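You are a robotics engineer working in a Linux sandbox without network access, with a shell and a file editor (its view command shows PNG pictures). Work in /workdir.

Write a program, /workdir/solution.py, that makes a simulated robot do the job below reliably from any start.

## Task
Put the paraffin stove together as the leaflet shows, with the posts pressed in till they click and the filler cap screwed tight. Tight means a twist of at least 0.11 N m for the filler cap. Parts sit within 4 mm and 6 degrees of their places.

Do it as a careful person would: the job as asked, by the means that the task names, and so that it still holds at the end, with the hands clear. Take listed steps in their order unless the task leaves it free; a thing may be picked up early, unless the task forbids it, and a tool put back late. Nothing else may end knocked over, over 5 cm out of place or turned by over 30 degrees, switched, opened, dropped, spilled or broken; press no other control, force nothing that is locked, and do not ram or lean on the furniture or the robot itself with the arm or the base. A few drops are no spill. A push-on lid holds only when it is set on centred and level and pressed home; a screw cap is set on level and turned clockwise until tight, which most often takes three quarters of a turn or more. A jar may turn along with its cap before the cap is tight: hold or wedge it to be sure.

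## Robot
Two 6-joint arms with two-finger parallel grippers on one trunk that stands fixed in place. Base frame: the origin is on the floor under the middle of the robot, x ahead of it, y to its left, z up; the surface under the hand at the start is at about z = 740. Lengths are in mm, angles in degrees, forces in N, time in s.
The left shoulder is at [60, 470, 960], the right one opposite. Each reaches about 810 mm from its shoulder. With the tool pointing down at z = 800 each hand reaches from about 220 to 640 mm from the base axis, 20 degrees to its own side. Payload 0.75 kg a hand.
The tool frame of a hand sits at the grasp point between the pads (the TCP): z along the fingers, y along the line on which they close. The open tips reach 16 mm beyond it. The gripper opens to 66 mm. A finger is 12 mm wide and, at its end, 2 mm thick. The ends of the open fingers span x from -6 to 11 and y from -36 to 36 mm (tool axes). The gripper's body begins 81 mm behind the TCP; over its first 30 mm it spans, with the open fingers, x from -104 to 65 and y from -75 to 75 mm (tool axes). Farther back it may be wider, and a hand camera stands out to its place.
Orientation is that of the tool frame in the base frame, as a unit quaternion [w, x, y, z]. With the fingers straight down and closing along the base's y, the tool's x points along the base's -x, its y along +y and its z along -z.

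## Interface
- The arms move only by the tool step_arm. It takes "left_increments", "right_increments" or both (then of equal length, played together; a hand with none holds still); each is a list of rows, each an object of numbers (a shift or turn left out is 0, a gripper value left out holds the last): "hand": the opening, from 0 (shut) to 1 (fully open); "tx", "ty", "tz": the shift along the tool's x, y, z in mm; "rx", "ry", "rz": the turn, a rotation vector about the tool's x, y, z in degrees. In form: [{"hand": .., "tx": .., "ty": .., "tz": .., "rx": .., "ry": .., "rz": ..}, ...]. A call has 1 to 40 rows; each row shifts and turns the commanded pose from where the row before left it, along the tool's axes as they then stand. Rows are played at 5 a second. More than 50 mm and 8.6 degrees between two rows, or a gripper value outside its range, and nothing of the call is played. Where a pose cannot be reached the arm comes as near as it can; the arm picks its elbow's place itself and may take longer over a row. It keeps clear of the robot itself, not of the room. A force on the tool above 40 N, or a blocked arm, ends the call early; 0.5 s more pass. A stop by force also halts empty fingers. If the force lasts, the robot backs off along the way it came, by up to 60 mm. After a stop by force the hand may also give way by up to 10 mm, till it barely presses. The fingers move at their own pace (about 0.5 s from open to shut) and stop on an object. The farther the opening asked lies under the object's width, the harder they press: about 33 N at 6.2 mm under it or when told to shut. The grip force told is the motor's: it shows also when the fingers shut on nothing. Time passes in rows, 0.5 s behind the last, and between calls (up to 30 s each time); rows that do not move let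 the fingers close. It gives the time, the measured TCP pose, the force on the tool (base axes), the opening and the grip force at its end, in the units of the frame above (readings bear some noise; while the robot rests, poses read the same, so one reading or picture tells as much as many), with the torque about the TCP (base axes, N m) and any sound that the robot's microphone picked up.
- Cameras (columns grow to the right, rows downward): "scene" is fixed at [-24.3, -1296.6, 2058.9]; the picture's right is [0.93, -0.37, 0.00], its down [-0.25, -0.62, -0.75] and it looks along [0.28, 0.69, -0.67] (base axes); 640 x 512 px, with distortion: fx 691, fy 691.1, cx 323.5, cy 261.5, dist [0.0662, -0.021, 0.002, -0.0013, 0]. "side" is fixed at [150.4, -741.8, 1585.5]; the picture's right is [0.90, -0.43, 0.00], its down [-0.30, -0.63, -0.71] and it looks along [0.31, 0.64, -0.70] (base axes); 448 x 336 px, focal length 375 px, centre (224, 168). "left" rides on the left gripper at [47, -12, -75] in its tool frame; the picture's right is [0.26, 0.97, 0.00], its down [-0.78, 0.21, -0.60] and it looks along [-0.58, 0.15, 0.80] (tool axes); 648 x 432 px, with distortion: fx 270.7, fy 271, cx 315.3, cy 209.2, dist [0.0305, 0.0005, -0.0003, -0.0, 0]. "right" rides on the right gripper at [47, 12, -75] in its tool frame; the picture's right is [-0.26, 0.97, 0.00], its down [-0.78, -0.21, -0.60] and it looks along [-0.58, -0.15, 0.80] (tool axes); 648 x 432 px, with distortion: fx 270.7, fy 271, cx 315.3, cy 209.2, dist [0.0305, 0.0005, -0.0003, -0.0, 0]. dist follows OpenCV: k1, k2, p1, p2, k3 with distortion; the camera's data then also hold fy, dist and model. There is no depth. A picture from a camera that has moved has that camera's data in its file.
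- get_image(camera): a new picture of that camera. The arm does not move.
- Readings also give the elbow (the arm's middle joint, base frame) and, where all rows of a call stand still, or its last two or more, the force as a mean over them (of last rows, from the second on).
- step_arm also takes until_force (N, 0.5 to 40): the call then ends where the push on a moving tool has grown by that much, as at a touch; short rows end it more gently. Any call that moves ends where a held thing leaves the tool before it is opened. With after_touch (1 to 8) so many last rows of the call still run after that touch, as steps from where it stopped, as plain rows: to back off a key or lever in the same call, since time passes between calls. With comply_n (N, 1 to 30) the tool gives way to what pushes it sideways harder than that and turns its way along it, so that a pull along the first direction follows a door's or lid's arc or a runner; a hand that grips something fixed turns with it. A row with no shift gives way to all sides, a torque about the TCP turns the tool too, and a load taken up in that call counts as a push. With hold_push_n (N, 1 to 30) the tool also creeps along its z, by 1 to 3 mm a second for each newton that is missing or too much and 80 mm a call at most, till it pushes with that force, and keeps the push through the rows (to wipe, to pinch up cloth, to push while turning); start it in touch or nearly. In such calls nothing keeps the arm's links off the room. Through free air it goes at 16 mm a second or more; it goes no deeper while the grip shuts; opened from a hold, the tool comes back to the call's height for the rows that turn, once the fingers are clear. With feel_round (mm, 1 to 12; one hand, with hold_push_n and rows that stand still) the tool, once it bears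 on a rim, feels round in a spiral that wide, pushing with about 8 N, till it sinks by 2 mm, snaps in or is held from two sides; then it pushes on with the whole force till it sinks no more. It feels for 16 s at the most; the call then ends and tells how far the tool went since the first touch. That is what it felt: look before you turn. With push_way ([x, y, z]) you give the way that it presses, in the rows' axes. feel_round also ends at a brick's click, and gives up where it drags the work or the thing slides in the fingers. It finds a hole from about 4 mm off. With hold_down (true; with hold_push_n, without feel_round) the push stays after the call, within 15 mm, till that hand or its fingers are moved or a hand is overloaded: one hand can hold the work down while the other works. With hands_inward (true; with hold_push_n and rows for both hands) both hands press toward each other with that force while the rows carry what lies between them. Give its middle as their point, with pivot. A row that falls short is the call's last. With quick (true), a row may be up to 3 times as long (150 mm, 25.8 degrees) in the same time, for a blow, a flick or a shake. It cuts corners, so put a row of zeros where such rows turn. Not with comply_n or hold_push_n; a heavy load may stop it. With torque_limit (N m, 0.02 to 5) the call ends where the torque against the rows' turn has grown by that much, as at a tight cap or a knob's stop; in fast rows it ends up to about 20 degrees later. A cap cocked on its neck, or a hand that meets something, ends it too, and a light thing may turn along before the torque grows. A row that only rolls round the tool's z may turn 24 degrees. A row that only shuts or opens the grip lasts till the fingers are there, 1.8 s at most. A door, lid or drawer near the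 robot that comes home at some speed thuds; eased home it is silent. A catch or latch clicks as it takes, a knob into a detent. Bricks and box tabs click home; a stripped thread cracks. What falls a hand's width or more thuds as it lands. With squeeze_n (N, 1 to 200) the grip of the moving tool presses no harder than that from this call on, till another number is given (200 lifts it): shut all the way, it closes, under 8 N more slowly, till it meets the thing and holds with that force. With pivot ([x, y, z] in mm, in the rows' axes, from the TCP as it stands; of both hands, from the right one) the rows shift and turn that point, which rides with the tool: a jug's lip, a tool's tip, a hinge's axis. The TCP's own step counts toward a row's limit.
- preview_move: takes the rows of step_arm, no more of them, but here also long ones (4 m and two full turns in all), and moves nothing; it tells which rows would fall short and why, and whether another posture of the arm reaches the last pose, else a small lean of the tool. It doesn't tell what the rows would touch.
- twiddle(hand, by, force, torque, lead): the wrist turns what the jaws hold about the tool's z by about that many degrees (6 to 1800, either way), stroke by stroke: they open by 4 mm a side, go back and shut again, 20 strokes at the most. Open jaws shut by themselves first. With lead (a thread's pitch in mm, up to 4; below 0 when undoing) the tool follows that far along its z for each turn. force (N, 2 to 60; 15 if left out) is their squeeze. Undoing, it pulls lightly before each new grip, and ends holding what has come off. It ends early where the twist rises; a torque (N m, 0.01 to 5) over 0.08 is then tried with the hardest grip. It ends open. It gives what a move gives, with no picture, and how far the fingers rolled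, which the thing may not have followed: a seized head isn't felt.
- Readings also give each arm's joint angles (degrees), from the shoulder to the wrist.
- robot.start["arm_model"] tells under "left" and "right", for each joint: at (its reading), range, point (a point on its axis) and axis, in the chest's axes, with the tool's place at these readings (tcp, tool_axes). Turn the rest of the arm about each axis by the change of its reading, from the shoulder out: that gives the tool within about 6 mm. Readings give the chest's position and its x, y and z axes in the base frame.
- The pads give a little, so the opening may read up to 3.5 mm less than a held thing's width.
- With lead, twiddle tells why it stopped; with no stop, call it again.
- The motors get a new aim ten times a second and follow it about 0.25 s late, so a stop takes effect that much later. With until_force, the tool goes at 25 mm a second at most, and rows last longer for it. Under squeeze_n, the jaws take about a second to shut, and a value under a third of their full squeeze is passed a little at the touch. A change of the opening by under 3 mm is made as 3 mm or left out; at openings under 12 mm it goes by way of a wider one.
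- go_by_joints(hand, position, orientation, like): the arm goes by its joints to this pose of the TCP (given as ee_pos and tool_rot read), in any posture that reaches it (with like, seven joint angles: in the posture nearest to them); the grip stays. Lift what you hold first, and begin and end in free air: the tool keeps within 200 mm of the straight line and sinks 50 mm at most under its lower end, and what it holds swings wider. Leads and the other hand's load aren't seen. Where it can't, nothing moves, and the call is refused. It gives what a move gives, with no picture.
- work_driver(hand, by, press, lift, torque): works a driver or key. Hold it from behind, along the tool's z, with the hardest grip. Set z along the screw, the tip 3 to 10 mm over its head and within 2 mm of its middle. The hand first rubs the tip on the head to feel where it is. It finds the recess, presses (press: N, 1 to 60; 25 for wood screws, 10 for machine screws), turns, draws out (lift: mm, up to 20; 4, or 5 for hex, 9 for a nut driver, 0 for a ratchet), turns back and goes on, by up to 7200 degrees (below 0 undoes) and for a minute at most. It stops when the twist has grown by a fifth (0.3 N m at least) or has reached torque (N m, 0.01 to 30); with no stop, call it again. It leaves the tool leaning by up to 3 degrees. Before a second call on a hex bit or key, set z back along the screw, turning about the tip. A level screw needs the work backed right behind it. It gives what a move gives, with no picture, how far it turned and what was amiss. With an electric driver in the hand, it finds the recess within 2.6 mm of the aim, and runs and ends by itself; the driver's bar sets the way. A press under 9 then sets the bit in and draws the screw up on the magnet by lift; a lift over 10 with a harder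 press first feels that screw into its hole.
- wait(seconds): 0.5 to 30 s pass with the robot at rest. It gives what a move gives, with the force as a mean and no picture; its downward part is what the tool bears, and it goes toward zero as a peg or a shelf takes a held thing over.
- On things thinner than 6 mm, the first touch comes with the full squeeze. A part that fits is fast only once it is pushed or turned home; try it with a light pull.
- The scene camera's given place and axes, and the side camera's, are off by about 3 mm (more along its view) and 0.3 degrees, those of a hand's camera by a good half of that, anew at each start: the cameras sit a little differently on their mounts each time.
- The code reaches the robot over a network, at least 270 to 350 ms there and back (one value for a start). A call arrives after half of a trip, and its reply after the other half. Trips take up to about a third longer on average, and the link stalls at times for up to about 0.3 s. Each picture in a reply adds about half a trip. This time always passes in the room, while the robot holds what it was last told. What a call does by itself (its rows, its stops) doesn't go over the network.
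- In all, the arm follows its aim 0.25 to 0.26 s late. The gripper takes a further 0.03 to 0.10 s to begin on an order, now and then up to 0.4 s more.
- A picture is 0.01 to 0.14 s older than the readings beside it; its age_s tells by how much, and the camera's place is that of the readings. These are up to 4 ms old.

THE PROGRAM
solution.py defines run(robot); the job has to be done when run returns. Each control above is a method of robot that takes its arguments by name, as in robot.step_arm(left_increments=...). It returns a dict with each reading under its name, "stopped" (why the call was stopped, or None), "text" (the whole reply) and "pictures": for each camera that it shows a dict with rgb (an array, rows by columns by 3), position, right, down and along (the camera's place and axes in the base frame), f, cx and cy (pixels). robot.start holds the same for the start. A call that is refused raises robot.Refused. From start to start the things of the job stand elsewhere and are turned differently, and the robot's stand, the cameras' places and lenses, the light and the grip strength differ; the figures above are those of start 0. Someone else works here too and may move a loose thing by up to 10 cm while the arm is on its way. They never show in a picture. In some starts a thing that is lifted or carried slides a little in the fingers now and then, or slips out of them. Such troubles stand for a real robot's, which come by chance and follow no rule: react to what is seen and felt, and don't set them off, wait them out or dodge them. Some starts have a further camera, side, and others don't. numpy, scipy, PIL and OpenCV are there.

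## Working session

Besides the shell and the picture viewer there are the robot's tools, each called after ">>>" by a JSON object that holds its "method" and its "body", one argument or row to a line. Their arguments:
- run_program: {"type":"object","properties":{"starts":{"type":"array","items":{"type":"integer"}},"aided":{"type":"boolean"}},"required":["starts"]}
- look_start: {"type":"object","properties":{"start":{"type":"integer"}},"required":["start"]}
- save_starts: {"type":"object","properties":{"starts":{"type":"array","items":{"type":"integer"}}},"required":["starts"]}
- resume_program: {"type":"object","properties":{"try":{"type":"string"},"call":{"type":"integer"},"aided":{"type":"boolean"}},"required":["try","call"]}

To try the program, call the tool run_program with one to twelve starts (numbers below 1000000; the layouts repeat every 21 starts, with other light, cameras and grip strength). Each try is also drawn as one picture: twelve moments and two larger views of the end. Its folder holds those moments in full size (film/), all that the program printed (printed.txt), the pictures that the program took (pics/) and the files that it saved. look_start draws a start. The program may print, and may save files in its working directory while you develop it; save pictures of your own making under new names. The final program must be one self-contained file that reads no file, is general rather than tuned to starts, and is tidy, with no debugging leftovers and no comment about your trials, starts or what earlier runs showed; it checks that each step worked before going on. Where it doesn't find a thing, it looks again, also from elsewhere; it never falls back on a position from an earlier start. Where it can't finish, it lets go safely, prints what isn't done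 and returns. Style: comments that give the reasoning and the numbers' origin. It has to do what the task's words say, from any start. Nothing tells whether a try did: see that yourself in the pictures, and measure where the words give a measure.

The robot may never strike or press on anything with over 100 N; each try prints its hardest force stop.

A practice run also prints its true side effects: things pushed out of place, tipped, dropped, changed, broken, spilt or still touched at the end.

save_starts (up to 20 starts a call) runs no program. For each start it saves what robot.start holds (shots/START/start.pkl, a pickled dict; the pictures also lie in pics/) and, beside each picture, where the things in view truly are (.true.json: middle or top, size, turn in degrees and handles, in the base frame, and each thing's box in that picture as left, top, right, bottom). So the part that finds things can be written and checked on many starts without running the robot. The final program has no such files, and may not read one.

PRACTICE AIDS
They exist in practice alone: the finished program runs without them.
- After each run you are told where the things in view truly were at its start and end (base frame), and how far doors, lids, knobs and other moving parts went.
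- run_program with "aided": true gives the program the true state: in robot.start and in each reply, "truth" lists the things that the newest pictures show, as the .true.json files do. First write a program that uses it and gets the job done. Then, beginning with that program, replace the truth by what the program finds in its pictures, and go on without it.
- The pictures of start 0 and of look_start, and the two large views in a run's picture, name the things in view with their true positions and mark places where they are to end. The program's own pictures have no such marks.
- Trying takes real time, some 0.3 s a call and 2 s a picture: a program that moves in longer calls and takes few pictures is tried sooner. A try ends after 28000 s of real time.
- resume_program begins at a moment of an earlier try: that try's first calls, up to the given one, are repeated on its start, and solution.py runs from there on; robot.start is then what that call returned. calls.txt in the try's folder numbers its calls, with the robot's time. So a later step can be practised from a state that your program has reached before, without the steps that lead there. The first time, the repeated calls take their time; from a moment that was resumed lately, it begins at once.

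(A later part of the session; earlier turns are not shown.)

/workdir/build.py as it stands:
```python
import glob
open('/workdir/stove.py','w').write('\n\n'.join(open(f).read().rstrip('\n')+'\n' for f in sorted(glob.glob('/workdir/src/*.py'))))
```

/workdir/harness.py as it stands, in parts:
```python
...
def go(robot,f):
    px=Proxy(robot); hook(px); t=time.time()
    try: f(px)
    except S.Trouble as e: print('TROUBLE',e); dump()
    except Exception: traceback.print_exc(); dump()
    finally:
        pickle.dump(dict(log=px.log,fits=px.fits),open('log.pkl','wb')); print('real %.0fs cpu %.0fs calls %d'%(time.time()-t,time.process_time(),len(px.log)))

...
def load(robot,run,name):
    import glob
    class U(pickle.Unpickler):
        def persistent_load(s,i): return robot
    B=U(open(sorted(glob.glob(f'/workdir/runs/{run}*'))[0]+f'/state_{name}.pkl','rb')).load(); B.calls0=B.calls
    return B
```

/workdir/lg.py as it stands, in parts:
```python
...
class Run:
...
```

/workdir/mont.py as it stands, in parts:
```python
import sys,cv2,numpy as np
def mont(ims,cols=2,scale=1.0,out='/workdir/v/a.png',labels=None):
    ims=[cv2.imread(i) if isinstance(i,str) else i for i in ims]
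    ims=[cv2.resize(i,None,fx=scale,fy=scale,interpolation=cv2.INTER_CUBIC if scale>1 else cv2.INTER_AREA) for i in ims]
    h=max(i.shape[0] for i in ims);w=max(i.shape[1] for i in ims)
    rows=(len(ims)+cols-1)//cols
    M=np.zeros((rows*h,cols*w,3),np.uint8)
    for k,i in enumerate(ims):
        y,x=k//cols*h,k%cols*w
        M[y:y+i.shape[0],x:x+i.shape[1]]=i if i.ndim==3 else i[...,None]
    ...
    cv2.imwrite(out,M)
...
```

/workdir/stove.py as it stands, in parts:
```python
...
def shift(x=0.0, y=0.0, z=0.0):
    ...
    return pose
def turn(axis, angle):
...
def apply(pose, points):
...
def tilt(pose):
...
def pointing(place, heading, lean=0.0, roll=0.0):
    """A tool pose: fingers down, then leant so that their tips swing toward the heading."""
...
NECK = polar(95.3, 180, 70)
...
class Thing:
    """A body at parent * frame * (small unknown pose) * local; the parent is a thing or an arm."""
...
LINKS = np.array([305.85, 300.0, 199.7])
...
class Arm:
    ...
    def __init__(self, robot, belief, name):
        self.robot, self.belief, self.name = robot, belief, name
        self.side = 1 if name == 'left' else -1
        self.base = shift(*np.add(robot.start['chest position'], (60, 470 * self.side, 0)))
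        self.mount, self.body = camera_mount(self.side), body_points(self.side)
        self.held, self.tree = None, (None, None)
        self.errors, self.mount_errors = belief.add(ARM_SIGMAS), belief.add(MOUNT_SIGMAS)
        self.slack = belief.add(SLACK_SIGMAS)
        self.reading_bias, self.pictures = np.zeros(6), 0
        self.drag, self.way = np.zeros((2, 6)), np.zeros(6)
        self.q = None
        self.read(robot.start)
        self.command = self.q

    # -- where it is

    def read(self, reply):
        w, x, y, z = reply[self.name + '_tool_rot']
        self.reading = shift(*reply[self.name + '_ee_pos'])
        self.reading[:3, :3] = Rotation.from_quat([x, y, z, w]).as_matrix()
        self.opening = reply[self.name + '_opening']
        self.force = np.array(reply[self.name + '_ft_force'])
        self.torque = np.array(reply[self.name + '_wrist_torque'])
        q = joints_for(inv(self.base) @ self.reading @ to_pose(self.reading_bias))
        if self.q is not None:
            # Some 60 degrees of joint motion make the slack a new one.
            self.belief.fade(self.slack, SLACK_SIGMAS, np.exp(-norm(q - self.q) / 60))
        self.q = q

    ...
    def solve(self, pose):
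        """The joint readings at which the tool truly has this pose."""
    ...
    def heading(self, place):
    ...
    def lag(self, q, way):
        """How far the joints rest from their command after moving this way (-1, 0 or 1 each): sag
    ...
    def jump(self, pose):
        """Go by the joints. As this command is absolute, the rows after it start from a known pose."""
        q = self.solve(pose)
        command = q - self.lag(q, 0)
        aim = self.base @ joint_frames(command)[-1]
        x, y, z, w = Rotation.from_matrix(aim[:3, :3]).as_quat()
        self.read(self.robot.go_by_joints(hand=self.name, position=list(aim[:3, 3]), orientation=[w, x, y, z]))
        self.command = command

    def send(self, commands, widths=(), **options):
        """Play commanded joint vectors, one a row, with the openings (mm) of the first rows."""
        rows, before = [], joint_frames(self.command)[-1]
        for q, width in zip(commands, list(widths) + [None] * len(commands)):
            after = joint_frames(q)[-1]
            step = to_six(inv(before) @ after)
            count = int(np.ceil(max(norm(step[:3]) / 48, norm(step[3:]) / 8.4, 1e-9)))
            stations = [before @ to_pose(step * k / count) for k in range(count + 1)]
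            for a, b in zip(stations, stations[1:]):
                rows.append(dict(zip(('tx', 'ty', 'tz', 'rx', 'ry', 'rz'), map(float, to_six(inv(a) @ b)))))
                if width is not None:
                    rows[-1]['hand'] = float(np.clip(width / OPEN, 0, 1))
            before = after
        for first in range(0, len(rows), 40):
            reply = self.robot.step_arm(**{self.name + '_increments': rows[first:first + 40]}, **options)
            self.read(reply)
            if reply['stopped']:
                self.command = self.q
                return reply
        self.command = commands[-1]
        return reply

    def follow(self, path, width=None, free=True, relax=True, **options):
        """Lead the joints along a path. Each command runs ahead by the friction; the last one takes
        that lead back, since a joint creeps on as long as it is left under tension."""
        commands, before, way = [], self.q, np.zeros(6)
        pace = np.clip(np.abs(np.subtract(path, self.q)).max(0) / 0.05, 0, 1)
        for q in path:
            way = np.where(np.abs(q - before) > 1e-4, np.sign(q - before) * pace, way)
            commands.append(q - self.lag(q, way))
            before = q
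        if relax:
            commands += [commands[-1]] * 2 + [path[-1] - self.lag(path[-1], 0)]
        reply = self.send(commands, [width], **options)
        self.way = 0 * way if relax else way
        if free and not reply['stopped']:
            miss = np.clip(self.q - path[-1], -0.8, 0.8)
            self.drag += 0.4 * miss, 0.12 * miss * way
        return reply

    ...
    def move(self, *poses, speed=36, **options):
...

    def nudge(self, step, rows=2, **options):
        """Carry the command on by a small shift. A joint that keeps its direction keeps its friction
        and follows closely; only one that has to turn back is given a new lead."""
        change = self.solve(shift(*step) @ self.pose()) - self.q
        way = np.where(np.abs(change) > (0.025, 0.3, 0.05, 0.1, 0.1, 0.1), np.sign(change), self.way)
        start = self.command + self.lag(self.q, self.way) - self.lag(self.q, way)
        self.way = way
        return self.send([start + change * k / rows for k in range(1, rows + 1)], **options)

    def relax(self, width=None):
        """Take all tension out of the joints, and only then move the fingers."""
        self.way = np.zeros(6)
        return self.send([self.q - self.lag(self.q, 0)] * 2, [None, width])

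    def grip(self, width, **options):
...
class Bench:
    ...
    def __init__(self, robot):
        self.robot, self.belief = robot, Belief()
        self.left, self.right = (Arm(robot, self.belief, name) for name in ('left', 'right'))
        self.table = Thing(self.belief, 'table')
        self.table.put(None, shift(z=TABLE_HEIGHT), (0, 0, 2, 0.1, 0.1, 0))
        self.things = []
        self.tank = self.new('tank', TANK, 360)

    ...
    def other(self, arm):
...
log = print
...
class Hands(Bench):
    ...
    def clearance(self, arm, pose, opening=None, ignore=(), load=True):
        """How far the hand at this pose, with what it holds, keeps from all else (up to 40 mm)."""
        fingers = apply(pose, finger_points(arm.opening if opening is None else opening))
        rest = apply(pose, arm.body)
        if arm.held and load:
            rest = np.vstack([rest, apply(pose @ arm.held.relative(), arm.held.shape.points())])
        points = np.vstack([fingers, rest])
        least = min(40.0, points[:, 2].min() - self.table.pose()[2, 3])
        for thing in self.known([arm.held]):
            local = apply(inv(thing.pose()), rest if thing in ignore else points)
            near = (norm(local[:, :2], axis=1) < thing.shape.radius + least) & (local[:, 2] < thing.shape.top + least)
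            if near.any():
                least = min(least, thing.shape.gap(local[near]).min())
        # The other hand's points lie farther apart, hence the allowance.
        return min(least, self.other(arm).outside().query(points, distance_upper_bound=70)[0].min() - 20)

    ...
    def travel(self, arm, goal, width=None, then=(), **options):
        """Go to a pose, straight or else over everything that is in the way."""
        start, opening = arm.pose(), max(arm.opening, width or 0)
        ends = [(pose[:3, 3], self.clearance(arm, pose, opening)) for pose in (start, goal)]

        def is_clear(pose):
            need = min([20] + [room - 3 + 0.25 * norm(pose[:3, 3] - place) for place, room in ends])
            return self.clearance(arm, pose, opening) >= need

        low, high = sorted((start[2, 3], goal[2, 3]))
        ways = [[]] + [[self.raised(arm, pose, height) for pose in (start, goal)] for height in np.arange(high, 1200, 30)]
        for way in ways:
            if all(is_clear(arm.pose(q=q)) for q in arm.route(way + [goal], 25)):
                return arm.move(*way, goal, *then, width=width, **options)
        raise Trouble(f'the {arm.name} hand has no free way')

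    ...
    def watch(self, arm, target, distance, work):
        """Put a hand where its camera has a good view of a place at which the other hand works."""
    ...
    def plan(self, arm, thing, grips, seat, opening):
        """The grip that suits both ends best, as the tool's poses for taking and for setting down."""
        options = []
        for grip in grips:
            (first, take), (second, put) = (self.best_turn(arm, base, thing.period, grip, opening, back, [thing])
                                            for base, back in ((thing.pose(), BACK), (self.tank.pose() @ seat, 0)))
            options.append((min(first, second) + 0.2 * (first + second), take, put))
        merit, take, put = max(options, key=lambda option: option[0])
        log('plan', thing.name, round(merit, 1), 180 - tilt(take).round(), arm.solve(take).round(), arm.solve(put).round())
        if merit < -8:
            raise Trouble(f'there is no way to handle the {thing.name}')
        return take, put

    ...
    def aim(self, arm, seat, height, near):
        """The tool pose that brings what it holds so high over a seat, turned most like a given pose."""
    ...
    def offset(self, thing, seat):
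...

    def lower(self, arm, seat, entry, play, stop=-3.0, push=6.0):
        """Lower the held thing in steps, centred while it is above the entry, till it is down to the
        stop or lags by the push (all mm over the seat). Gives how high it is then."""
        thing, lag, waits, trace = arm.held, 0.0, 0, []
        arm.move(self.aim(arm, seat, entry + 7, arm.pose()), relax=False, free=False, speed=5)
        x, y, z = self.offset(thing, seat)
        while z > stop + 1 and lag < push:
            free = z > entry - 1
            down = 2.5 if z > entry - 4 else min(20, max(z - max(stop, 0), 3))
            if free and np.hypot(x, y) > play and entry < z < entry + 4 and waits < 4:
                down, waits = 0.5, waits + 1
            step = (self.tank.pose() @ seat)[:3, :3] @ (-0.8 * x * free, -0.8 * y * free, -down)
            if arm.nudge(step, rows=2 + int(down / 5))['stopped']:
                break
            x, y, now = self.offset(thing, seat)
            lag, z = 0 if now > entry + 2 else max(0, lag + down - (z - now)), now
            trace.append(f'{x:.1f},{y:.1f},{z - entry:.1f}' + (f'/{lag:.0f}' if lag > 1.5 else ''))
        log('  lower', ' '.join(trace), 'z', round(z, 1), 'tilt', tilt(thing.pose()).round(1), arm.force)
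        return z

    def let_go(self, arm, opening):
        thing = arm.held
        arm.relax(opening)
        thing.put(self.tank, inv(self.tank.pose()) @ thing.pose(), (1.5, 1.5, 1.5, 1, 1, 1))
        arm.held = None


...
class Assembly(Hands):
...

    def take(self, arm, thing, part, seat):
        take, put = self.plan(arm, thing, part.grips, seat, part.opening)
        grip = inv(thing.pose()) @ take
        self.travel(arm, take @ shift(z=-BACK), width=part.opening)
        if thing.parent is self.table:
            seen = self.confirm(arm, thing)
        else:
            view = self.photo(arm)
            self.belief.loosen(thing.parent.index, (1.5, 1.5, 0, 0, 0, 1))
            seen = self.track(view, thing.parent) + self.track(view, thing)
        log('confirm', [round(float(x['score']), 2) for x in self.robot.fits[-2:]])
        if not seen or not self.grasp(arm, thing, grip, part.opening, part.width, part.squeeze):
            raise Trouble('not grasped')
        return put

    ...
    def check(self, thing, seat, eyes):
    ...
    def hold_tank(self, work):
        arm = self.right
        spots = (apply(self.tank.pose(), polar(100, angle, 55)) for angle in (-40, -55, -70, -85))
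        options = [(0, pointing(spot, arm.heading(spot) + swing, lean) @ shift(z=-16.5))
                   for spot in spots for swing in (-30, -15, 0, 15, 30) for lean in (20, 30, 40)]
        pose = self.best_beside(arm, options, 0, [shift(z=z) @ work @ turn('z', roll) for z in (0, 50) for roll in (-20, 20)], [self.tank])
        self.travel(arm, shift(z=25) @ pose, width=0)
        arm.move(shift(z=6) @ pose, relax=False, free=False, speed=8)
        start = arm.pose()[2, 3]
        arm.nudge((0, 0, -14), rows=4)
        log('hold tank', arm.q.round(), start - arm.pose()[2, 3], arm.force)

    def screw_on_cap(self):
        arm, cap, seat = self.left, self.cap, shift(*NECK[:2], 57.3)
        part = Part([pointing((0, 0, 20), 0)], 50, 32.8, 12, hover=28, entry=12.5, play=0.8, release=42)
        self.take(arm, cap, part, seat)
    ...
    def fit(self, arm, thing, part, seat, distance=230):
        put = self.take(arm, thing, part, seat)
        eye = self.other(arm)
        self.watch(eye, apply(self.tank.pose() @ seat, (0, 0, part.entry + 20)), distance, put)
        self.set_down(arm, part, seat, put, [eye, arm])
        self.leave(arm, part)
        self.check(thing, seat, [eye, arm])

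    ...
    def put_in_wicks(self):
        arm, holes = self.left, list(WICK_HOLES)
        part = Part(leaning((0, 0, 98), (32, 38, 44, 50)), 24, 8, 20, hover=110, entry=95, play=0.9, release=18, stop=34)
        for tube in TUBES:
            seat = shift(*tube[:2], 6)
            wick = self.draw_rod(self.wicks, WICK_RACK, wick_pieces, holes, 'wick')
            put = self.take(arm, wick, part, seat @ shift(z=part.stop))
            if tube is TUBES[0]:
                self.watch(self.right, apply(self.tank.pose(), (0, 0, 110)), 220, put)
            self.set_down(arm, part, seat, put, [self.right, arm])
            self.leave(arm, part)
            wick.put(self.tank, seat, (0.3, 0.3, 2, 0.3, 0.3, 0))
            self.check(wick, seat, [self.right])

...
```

```bash
cd /workdir
python3 - <<'E'
p='src/d_arm.py'; s=open(p).read()
a=s.index('    def nudge('); b=s.index('    def relax(')
s=s[:a]+'''    def sink(self, down, point=None, aside=(0, 0)):
        """Carry the command on downward by so much, and move a point of the load aside. Joints that
        keep their direction keep their friction and follow closely. So shoulder and elbow only sink,
        and the way aside is left to the azimuth and the wrist, which turn back easily."""
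        pose, change = self.pose(), np.zeros(6)
        if point is not None:
            wrist = apply(pose, (0, 0, -LINKS[2]))
            frame = shift(*wrist) @ turn('z', self.heading(wrist))
            out, across = np.dot(aside, frame[:2, :2])
            change = self.solve(frame @ turn('y', -np.degrees(out / (wrist[2] - point[2]))) @ inv(frame) @ pose) - self.q
            change[0] += np.degrees(across / norm(point[:2] - self.base[:2, 3]))
        rate = self.solve(shift(z=-1) @ pose) - self.q
        change += down * rate
        way = np.where(np.abs(change) > (0.025, 9, 9, 0.08, 0.08, 0.1), np.sign(change), self.way)
        way[1:3] = np.clip(rate[1:3] / 0.015, -1, 1)
        start = self.command + self.lag(self.q, self.way) - self.lag(self.q, way)
        self.way, rows = way, 2 + int(down / 5)
        return self.send([start + change * k / rows for k in range(1, rows + 1)])

'''+s[b:]
s=s.replace('''                self.command = self.q
                return reply''','''                # The robot now holds where it is, by a command that can only be guessed.
                self.command, self.way, self.anchored = self.q - self.lag(self.q, 0), np.zeros(6), False
                return reply''')
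s=s.replace('''        self.read(self.robot.go_by_joints(hand=self.name, position=list(aim[:3, 3]), orientation=[w, x, y, z]))
        self.command = command''','''        self.read(self.robot.go_by_joints(hand=self.name, position=list(aim[:3, 3]), orientation=[w, x, y, z], like=self.posture))
        self.command, self.way, self.anchored = command, np.zeros(6), True''')
s=s.replace("        self.opening = reply[self.name + '_opening']\n","        self.opening, self.posture = reply[self.name + '_opening'], reply[self.name + '_joint angles']\n        self.heard = str(reply.get('heard'))\n")
s=s.replace("        self.command = self.q\n\n    # -- where","        self.command, self.anchored = self.q, False\n\n    # -- where")
s=s.replace("        if free and not reply['stopped']:","        if free and self.anchored:")
s=s.replace('''    def follow(self, path, width=None, free=True, relax=True, **options):''','''    def follow(self, path, width=None, free=True, **options):''')
s=s.replace('''        if relax:
            commands += [commands[-1]] * 2 + [path[-1] - self.lag(path[-1], 0)]
        reply = self.send(commands, [width], **options)
        self.way = 0 * way if relax else way
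''','''        commands += [commands[-1]] * 2 + [path[-1] - self.lag(path[-1], 0)]
        reply, self.way = self.send(commands, [width], **options), np.zeros(6)
''')
s=s.replace("self.drag += 0.4 * miss, 0.12 * miss * way","self.drag += 0.15 * miss, 0.08 * miss * way")
open(p,'w').write(s)

p='src/g_hands.py'; s=open(p).read()
s=s.replace('''        # The other hand's points lie farther apart, hence the allowance.
''','''        if self.other(arm) in ignore:
            return least
        # The other hand's points lie farther apart, hence the allowance.
''')
s=s.replace("grip, opening, back, [thing])","grip, opening, back, [thing, self.other(arm)])")
s=s.replace('''        start, opening = arm.pose(), max(arm.opening, width or 0)
''','''        if not arm.anchored:
            arm.jump(arm.pose())
        start, opening = arm.pose(), max(arm.opening, width or 0)
''')
a=s.index('    def lower('); b=s.index('    def let_go(')
s=s[:a]+'''    def lower(self, arm, seat, entry, play, stop=-3.0, push=5.0):
        """Lower the held thing in steps, centred while it is above the entry, till it is down to the
        stop (mm over the seat) or bears with the push (N). Gives how high it is then."""
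        thing, waits, trace = arm.held, 0, []
        arm.move(self.aim(arm, seat, entry + 13, arm.pose()), speed=10)
        arm.sink(4)
        free_force = arm.force[2]
        for _ in range(40):
            x, y, z = self.offset(thing, seat)
            trace.append(f'{x:.1f},{y:.1f},{z - entry:.1f}' + (f'/{arm.force[2] - free_force:.0f}' if arm.force[2] - free_force > 2 else ''))
            if z > entry + 2:
                free_force += 0.5 * np.clip(arm.force[2] - free_force, -2, 1)
            if z < stop + 1.5 or arm.force[2] - free_force > push or not arm.anchored:
                break
            down = 3 if z > entry - 4 else np.clip(z - max(stop, 0), 3, 20)
            if np.hypot(x, y) > play and entry < z < entry + 5 and waits < 4:
                down, waits = 0.7, waits + 1
            arm.sink(down, thing.pose()[:3, 3], (self.tank.pose() @ seat)[:2, :2] @ (x, y) * (-0.7 if z > entry - 1 else 0))
        log('  lower', ' '.join(trace), 'z', round(z, 1), 'tilt', tilt(thing.pose()).round(1), arm.force)
        return z

'''+s[b:]
open(p,'w').write(s)

p='src/h_steps.py'; s=open(p).read()
s=s.replace('''        arm.move(shift(z=6) @ pose, relax=False, free=False, speed=8)
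        start = arm.pose()[2, 3]
        arm.nudge((0, 0, -14), rows=4)
''','''        start = arm.pose()[2, 3]
        arm.sink(12)
        free_force = arm.force[2]
        for _ in range(12):
            if arm.force[2] - free_force < 10:
                arm.sink(4)
''')
s=s.replace('''    def take(self, arm, thing, part, seat):
        take, put = self.plan(arm, thing, part.grips, seat, part.opening)
''','''    def take(self, arm, thing, part, seat, distance=None):
        take, put = self.plan(arm, thing, part.grips, seat, part.opening)
        if distance:
            self.watch(self.other(arm), apply(self.tank.pose() @ seat, (0, 0, part.entry + 20)), distance, put)
''')
s=s.replace('''        put = self.take(arm, thing, part, seat)
        eye = self.other(arm)
        self.watch(eye, apply(self.tank.pose() @ seat, (0, 0, part.entry + 20)), distance, put)
''','''        put, eye = self.take(arm, thing, part, seat, distance), self.other(arm)
''')
s=s.replace("hover=110, entry=95","hover=112, entry=95")
open(p,'w').write(s)
E
python3 build.py; sed -n 128,139p runs/019_start0/calls.txt | tr '\n' ' '
cat > solution.py <<'E'
import sys; sys.path.insert(0,'/workdir')
from harness import *
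from stove import *
def f(robot):
    B=load(robot,'019_start0','tight'); L,R=B.left,B.right; L.anchored=False
    seat=shift(*NECK[:2], 57.3)
    L.relax(42); L.jump(L.pose())
    for sq in (8,12,12,18,25,33,200,200):
        L.move(B.tank.pose()@seat@pointing((0,0,21),0,0,-20)); L.grip(0,squeeze_n=sq); o=[]
        for k in range(4):
            L.send([L.command+(0,0,0,0,0,10)]); o.append(L.torque[2])
        print(sq,robot.log[-1][2]['left_grasp_force'],np.array(o),L.opening,R.force); L.relax(42)
    L.move(shift(z=50)@L.pose()); B.cap.put(B.tank,seat,(.5,.5,2,1,1,0)); B.check(B.cap,seat,[L])
def run(robot): go(robot,f)
E
```

```text
128 303.7 s step_arm 129 305.6 s step_arm 130 307.4 s step_arm 131 308.6 s step_arm 132 312.0 s step_arm 133 314.0 s step_arm 134 316.4 s step_arm 135 317.7 s step_arm 136 321.0 s step_arm 137 322.9 s step_arm 138 324.5 s step_arm 139 326.0 s step_arm 
```

>>> {"method": "resume_program", "body": {
  "try": "019_start0",
  "call": 138
}}

```text
start 0: the program ran to its end; ended at 426 s after 60 calls; force stops 0; side effects: none; picture: runs/020_start0/film.png
truly, at the start (base frame, mm): stove tank middle [494.0, 38.0, 790.0], turned -94.0 degrees; wick middle [569.0, 321.0, 803.0], turned -96.0 degrees; wick middle [565.0, 287.0, 803.0], turned -96.0 degrees; wick middle [562.0, 253.0, 803.0], turned -96.0 degrees; wick middle [559.0, 219.0, 803.0], turned -96.0 degrees; wick middle [604.0, 317.0, 803.0], turned -96.0 degrees; wick middle [601.0, 283.0, 803.0], turned -96.0 degrees; wick middle [598.0, 249.0, 803.0], turned -96.0 degrees; wick middle [594.0, 216.0, 803.0], turned -96.0 degrees; narrow sleeve middle [385.0, -161.0, 780.0], turned -94.0 degrees; wide sleeve middle [548.0, -320.0, 780.0], turned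 -76.0 degrees; heat jacket middle [544.0, -176.0, 780.0], turned -90.0 degrees; flame spreader middle [292.0, -81.0, 752.0], turned -85.0 degrees; drip plate middle [366.0, 308.0, 748.0], turned -89.0 degrees; pot support middle [359.0, -334.0, 756.0], turned -92.0 degrees; post middle [622.0, 465.0, 814.0], turned -95.0 degrees
truly, at the end (base frame, mm): stove tank middle [520.0, 39.0, 790.0], turned -102.0 degrees; wick middle [569.0, 321.0, 803.0], turned -96.0 degrees; wick middle [565.0, 287.0, 803.0], turned -96.0 degrees; wick middle [562.0, 253.0, 803.0], turned -96.0 degrees; wick middle [559.0, 219.0, 803.0], turned -96.0 degrees; wick middle [604.0, 317.0, 803.0], turned -96.0 degrees; wick middle [601.0, 283.0, 803.0], turned -96.0 degrees; wick middle [598.0, 249.0, 803.0], turned -96.0 degrees; wick middle [594.0, 216.0, 803.0], turned -96.0 degrees; narrow sleeve middle [385.0, -161.0, 780.0], turned -94.0 degrees; wide sleeve middle [548.0, -320.0, 780.0], turned -76.0 degrees; heat jacket middle [544.0, -176.0, 780.0], turned -90.0 degrees; flame spreader middle [292.0, -81.0, 752.0], turned -85.0 degrees; drip plate middle [366.0, 308.0, 748.0], turned -89.0 degrees; pot support middle [359.0, -334.0, 756.0], turned -92.0 degrees; post middle [622.0, 465.0, 814.0], turned -95.0 degrees
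8 6.3 [0.11 0.13 0.12 0.15] 32.6 [-6.  -5.6 12.2]
12 9.9 [0.15 0.24 0.17 0.08] 30.5 [-6.  -5.6 12.2]
12 10.1 [0.11 0.06 0.09 0.05] 21.1 [-6.  -5.6 12.2]
  [25] !! step_arm stopped in row 1 (left hand): the held thing left the tool; the commanded pose is now the measured one ['stopped in row 1 (left hand): the held thing left the tool; the commanded pose is now the measured one']
18 0.5 [-0.02  0.01  0.04  0.04] 0.0 [-6.  -5.6 12.2]
25 3.2 [-0.01  0.08  0.01  0.05] 0.0 [-6.  -5.6 12.2]
33 23.2 [ 0.01  0.   -0.01  0.02] 0.0 [-6.  -5.6 12.2]
200 25.5 [ 0.04  0.01  0.01 -0.01] 0.0 [-6.  -5.6 12.2]
200 23.5 [-0.02  0.01  0.02 -0.01] 0.0 [-6.  -5.6 12.2]
check filler cap [0. 0. 0. 0. 0. 0.] [0.04, 0.05]
real 96s cpu 1s calls 61
```

```bash
cd /workdir && python3 - <<'E'
from lg import *
R=Run('019')
for i in (54,55,56,58,60,66,80,100,120,137,138): r=R.log[i][2]; print(i,R.log[i][0],r.get('right_ee_pos'),r.get('right_ft_force'),r.get('left_ft_force'))
R=Run('020')
for i in list(range(0,26)): r=R.log[i][2]; print(i,r.get('right_ee_pos'),r.get('right_ft_force'),'|',r.get('left_ee_pos'),r.get('left_ft_force'),r.get('left_wrist_torque')[2],r['left_opening'])
f=sorted(glob.glob(R.d+'/film/*.png')); im=[cv2.imread(x) for x in f]; print(im[0].shape)
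mont([i[130:330,230:450] for i in (im[0],im[3],im[6])],3,2)
E
```

```text
54 step_arm [546.5, -63.5, 815.2] [-2.0, -0.8, 1.1] [0.2, -0.8, -0.7]
55 step_arm [549.2, -62.0, 815.2] [-6.0, -5.6, 12.2] [0.2, -0.5, -0.5]
56 step_arm [550.0, -61.2, 815.3] [-5.5, -3.6, 11.2] [-1.0, 1.7, -0.4]
58 step_arm [550.1, -61.2, 815.3] [-5.3, -4.7, 10.8] [0.7, -1.4, 1.5]
60 step_arm [550.2, -61.1, 815.3] [-5.3, -2.7, 11.2] [0.2, -0.4, 1.6]
66 step_arm [550.5, -60.8, 815.3] [-6.1, -4.3, 12.0] [-2.8, 2.8, -0.6]
80 step_arm [551.2, -60.6, 815.5] [-3.1, -2.1, 12.5] [-1.3, 1.8, 0.0]
100 step_arm [551.6, -60.2, 815.5] [-1.1, -1.4, 11.0] [-1.4, 3.5, 0.4]
120 step_arm [551.9, -60.3, 815.2] [-0.6, 0.4, 10.9] [2.5, -2.8, 0.7]
137 step_arm [552.0, -60.3, 815.2] [-0.4, 0.4, 10.5] [1.4, -3.0, 0.4]
138 step_arm [552.0, -60.1, 815.2] [1.9, -0.3, -0.1] [0.6, -0.8, 2.3]
0 [552.0, -60.1, 815.3] [1.4, 0.5, 0.1] | [400.4, 52.1, 822.9] [0.9, -0.9, 2.3] -0.21 32.2
1 [552.0, -60.1, 815.3] [1.0, 0.4, 0.7] | [400.5, 52.1, 823.1] [1.9, -0.9, -1.8] 0.0 42.1
2 [552.0, -60.1, 815.3] [1.3, 0.7, 1.8] | [400.3, 51.6, 823.7] [-0.5, 0.5, 0.1] -0.02 42.1
3 [552.0, -60.1, 815.3] [0.0, 0.1, 0.0] | [401.2, 52.5, 821.8] [-0.2, -1.7, -0.1] -0.02 42.1
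4 [551.9, -60.1, 815.3] [1.4, 0.7, 0.1] | [401.2, 52.1, 821.9] [-1.5, 1.3, -0.4] 0.04 32.6
5 [551.9, -60.2, 815.3] [1.2, 0.3, 0.7] | [400.6, 52.1, 822.0] [0.6, -1.6, 0.5] 0.11 32.8
6 [551.9, -60.2, 815.3] [0.8, -0.1, 0.8] | [400.8, 52.2, 822.0] [0.0, 0.2, -0.6] 0.13 32.3
7 [551.9, -60.2, 815.3] [0.6, 0.7, 0.7] | [400.9, 52.3, 822.1] [-0.7, -0.2, -1.2] 0.12 32.8
8 [551.9, -60.2, 815.3] [1.9, -1.0, 1.4] | [401.0, 52.3, 822.1] [-0.1, 0.0, -0.1] 0.15 32.6
9 [551.8, -60.2, 815.3] [0.2, 0.3, 0.5] | [400.7, 53.1, 822.5] [-1.5, 1.8, -1.3] 0.0 42.6
10 [551.9, -60.3, 815.3] [0.2, -0.5, 0.0] | [400.8, 51.9, 821.6] [1.4, -1.7, -0.3] 0.02 42.6
11 [551.8, -60.3, 815.3] [-0.1, 0.1, 0.5] | [400.8, 52.7, 821.6] [-1.3, 1.0, 0.9] -0.02 32.3
12 [551.8, -60.3, 815.3] [1.2, 0.8, 0.5] | [400.0, 53.5, 821.9] [-1.8, 3.2, 0.0] 0.15 32.6
13 [551.8, -60.3, 815.3] [0.3, 0.3, -0.1] | [399.6, 53.3, 821.7] [1.0, -0.9, 5.3] 0.24 32.3
14 [551.9, -60.4, 815.3] [0.3, 0.7, 0.6] | [399.6, 53.2, 821.8] [-0.5, 0.9, 1.5] 0.17 31.8
15 [551.9, -60.4, 815.3] [-0.5, 0.6, 1.1] | [399.2, 53.0, 821.4] [-3.3, 3.1, 0.2] 0.08 30.5
16 [551.9, -60.4, 815.3] [-0.2, 0.4, 0.1] | [399.1, 53.8, 822.2] [-1.1, 1.1, -0.2] 0.0 42.6
17 [551.9, -60.5, 815.3] [0.4, -0.1, -0.2] | [400.1, 53.0, 822.7] [-1.9, 2.0, -1.6] 0.01 42.6
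18 [551.9, -60.4, 815.3] [0.7, 0.2, -0.3] | [400.1, 52.1, 822.8] [0.0, -0.4, -0.2] 0.05 31.4
19 [551.9, -60.4, 815.3] [-0.2, -0.7, 0.6] | [399.2, 52.6, 823.1] [0.7, -1.0, 2.8] 0.11 30.0
20 [551.9, -60.4, 815.3] [0.2, -0.5, -0.4] | [399.3, 52.7, 823.2] [-1.9, 3.1, 0.3] 0.06 27.9
21 [551.9, -60.5, 815.3] [-0.5, 0.3, -0.8] | [399.4, 53.1, 823.5] [-0.6, 0.8, 2.0] 0.09 25.3
22 [551.9, -60.5, 815.3] [-0.3, 0.1, 0.1] | [399.7, 52.6, 823.6] [0.2, 0.9, 2.7] 0.05 21.1
23 [551.9, -60.5, 815.3] [0.0, 0.1, 0.5] | [399.9, 53.4, 824.4] [-3.4, 2.3, -1.5] 0.01 42.1
24 [551.9, -60.5, 815.3] [-0.4, 0.3, 0.2] | [399.1, 50.5, 822.4] [0.2, -1.1, -1.0] 0.02 42.4
25 [551.9, -60.5, 815.3] [-0.4, 0.8, -1.2] | [396.8, 49.4, 821.5] [-0.5, -3.1, 0.5] 0.01 7.1
(400, 640, 3)
```

View /workdir/v/a.png

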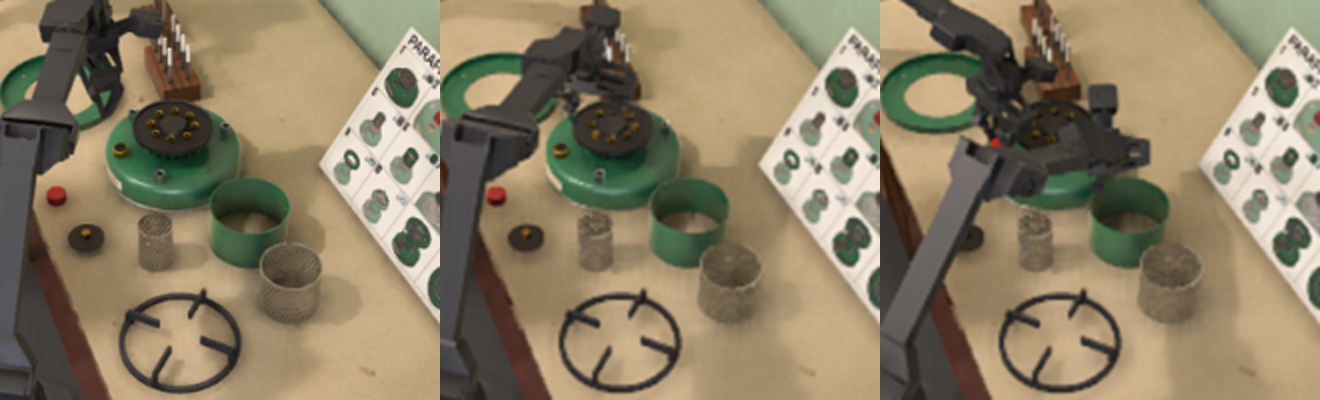

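```bash
cd /workdir && python3 - <<'E'
p='src/d_arm.py'; s=open(p).read()
s=s.replace('''            self.read(reply)
            if reply['stopped']:
                # The robot now holds where it is, by a command that can only be guessed.
                self.command, self.way, self.anchored = self.q - self.lag(self.q, 0), np.zeros(6), False
                return reply''','''            self.read(reply)
            if reply['stopped']:
                # Both arms now hold where they are, by commands that can only be guessed.
                for arm in self.pair:
                    arm.read(reply)
                    arm.command, arm.way, arm.anchored = arm.q - arm.lag(arm.q, 0), np.zeros(6), False
                return reply''')
s=s.replace("self.held, self.tree = None, (None, None)","self.held, self.pair, self.tree = None, (), (None, None)")
open(p,'w').write(s)
p='src/f_bench.py'; s=open(p).read()
s=s.replace("        self.table = Thing(","        self.left.pair = self.right.pair = self.left, self.right\n        self.table = Thing(")
open(p,'w').write(s)
E
python3 build.py
cat > solution.py <<'E'
import sys; sys.path.insert(0,'/workdir')
from harness import *
from stove import *
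def f(robot):
    B=load(robot,'019_start0','tight'); L,R=B.left,B.right; L.pair=R.pair=L,R; L.read(robot.start)
    seat=shift(*NECK[:2], 57.3)
    L.jump(L.pose())
    for sq in (8,12,16,20,25,33,200,200):
        L.move(B.tank.pose()@seat@pointing((0,0,21),0,0,-20)); L.grip(0,squeeze_n=sq); o=[]
        for k in range(4):
            L.send([L.command+(0,0,0,0,0,10)]); o.append(L.torque[2])
        r=robot.log[-1][2]; print(sq,r['left_grasp_force'],np.array(o),L.opening,r['right_ft_force'],r['right_ee_pos']); L.relax(42)
    L.move(shift(z=50)@L.pose()); B.cap.put(B.tank,seat,(.5,.5,2,1,1,0)); B.check(B.cap,seat,[L])
def run(robot): go(robot,f)
E
```

```text
(no output)
```

>>> {"method": "resume_program", "body": {
  "try": "019_start0",
  "call": 136
}}

```text
start 0: the program ran to its end; ended at 419 s after 59 calls; force stops 0; side effects: wick tank is still touched; picture: runs/021_start0/film.png
truly, at the start (base frame, mm): stove tank middle [494.0, 38.0, 790.0], turned -94.0 degrees; wick middle [569.0, 321.0, 803.0], turned -96.0 degrees; wick middle [565.0, 287.0, 803.0], turned -96.0 degrees; wick middle [562.0, 253.0, 803.0], turned -96.0 degrees; wick middle [559.0, 219.0, 803.0], turned -96.0 degrees; wick middle [604.0, 317.0, 803.0], turned -96.0 degrees; wick middle [601.0, 283.0, 803.0], turned -96.0 degrees; wick middle [598.0, 249.0, 803.0], turned -96.0 degrees; wick middle [594.0, 216.0, 803.0], turned -96.0 degrees; narrow sleeve middle [385.0, -161.0, 780.0], turned -94.0 degrees; wide sleeve middle [548.0, -320.0, 780.0], turned -76.0 degrees; heat jacket middle [544.0, -176.0, 780.0], turned -90.0 degrees; flame spreader middle [292.0, -81.0, 752.0], turned -85.0 degrees; drip plate middle [366.0, 308.0, 748.0], turned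 -89.0 degrees; pot support middle [359.0, -334.0, 756.0], turned -92.0 degrees; post middle [622.0, 465.0, 814.0], turned -95.0 degrees
truly, at the end (base frame, mm): stove tank middle [523.0, 43.0, 790.0], turned -102.0 degrees; wick middle [569.0, 321.0, 803.0], turned -96.0 degrees; wick middle [565.0, 287.0, 803.0], turned -96.0 degrees; wick middle [562.0, 253.0, 803.0], turned -96.0 degrees; wick middle [559.0, 219.0, 803.0], turned -96.0 degrees; wick middle [604.0, 317.0, 803.0], turned -96.0 degrees; wick middle [601.0, 283.0, 803.0], turned -96.0 degrees; wick middle [598.0, 249.0, 803.0], turned -96.0 degrees; wick middle [594.0, 216.0, 803.0], turned -96.0 degrees; narrow sleeve middle [385.0, -161.0, 780.0], turned -94.0 degrees; wide sleeve middle [548.0, -320.0, 780.0], turned -76.0 degrees; heat jacket middle [544.0, -176.0, 780.0], turned -90.0 degrees; flame spreader middle [292.0, -81.0, 752.0], turned -85.0 degrees; drip plate middle [366.0, 308.0, 748.0], turned -89.0 degrees; pot support middle [359.0, -334.0, 756.0], turned -92.0 degrees; post middle [622.0, 465.0, 814.0], turned -95.0 degrees
8 7.2 [0.17 0.13 0.11 0.13] 32.5 [-0.5, 0.5, 10.5] [552.0, -60.3, 815.3]
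12 11.3 [0.19 0.22 0.23 0.21] 32.5 [-0.2, -0.6, 9.8] [552.1, -60.3, 815.3]
16 15.6 [0.3  0.24 0.33 0.29] 32.5 [-1.2, 0.5, 10.5] [552.1, -60.3, 815.3]
20 18.1 [0.14 0.36 0.32 0.29] 29.3 [0.7, -1.8, 9.7] [555.3, -64.2, 815.2]
25 24.9 [0.36 0.34 0.11 0.02] 20.9 [3.1, -2.0, 10.1] [558.7, -68.1, 814.9]
  [39] !! step_arm stopped in row 2 (left hand): the held thing left the tool; the commanded pose is now the measured one ['stopped in row 2 (left hand): the held thing left the tool; the commanded pose is now the measured one']
33 25.1 [0.03 0.05 0.05 0.05] 0.0 [1.6, 1.2, 1.2] [556.9, -65.5, 815.1]
200 26.2 [0.02 0.04 0.04 0.01] 0.0 [-0.3, 0.8, 0.9] [556.7, -65.5, 815.1]
200 26.0 [-0.01  0.05  0.07  0.03] 0.0 [0.7, 1.3, -1.0] [556.6, -65.6, 815.1]
check filler cap [0. 0. 0. 0. 0. 0.] [0.04, 0.05]
real 111s cpu 1s calls 60
```

```bash
cd /workdir && ls && wc -l src/*.py
```

```text
__pycache__
build.py
dev.py
harness.py
kin.py
ld.py
lg.py
lib_true.py
mont.py
ov.py
pics
plot.py
runs
shots
solution.py
src
start0
stove.py
t1.py
t10.py
t11.py
t12.py
t13.py
t14.py
t15.py
t16.py
t17.py
t18.py
t19.py
t2.py
t20.py
t21.py
t22.py
t23.py
t24.py
t25.py
t26.py
t27.py
t28.py
t29.py
t3.py
t30.py
t31.py
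t32.py
t33.py
t34.py
t4.py
t5.py
t6.py
t7.py
t8.py
t9.py
v
vis0.py
  163 src/a_geo.py
   56 src/b_parts.py
   63 src/c_belief.py
  248 src/d_arm.py
  269 src/e_vision.py
  148 src/f_bench.py
  211 src/g_hands.py
  146 src/h_steps.py
 1304 total
```

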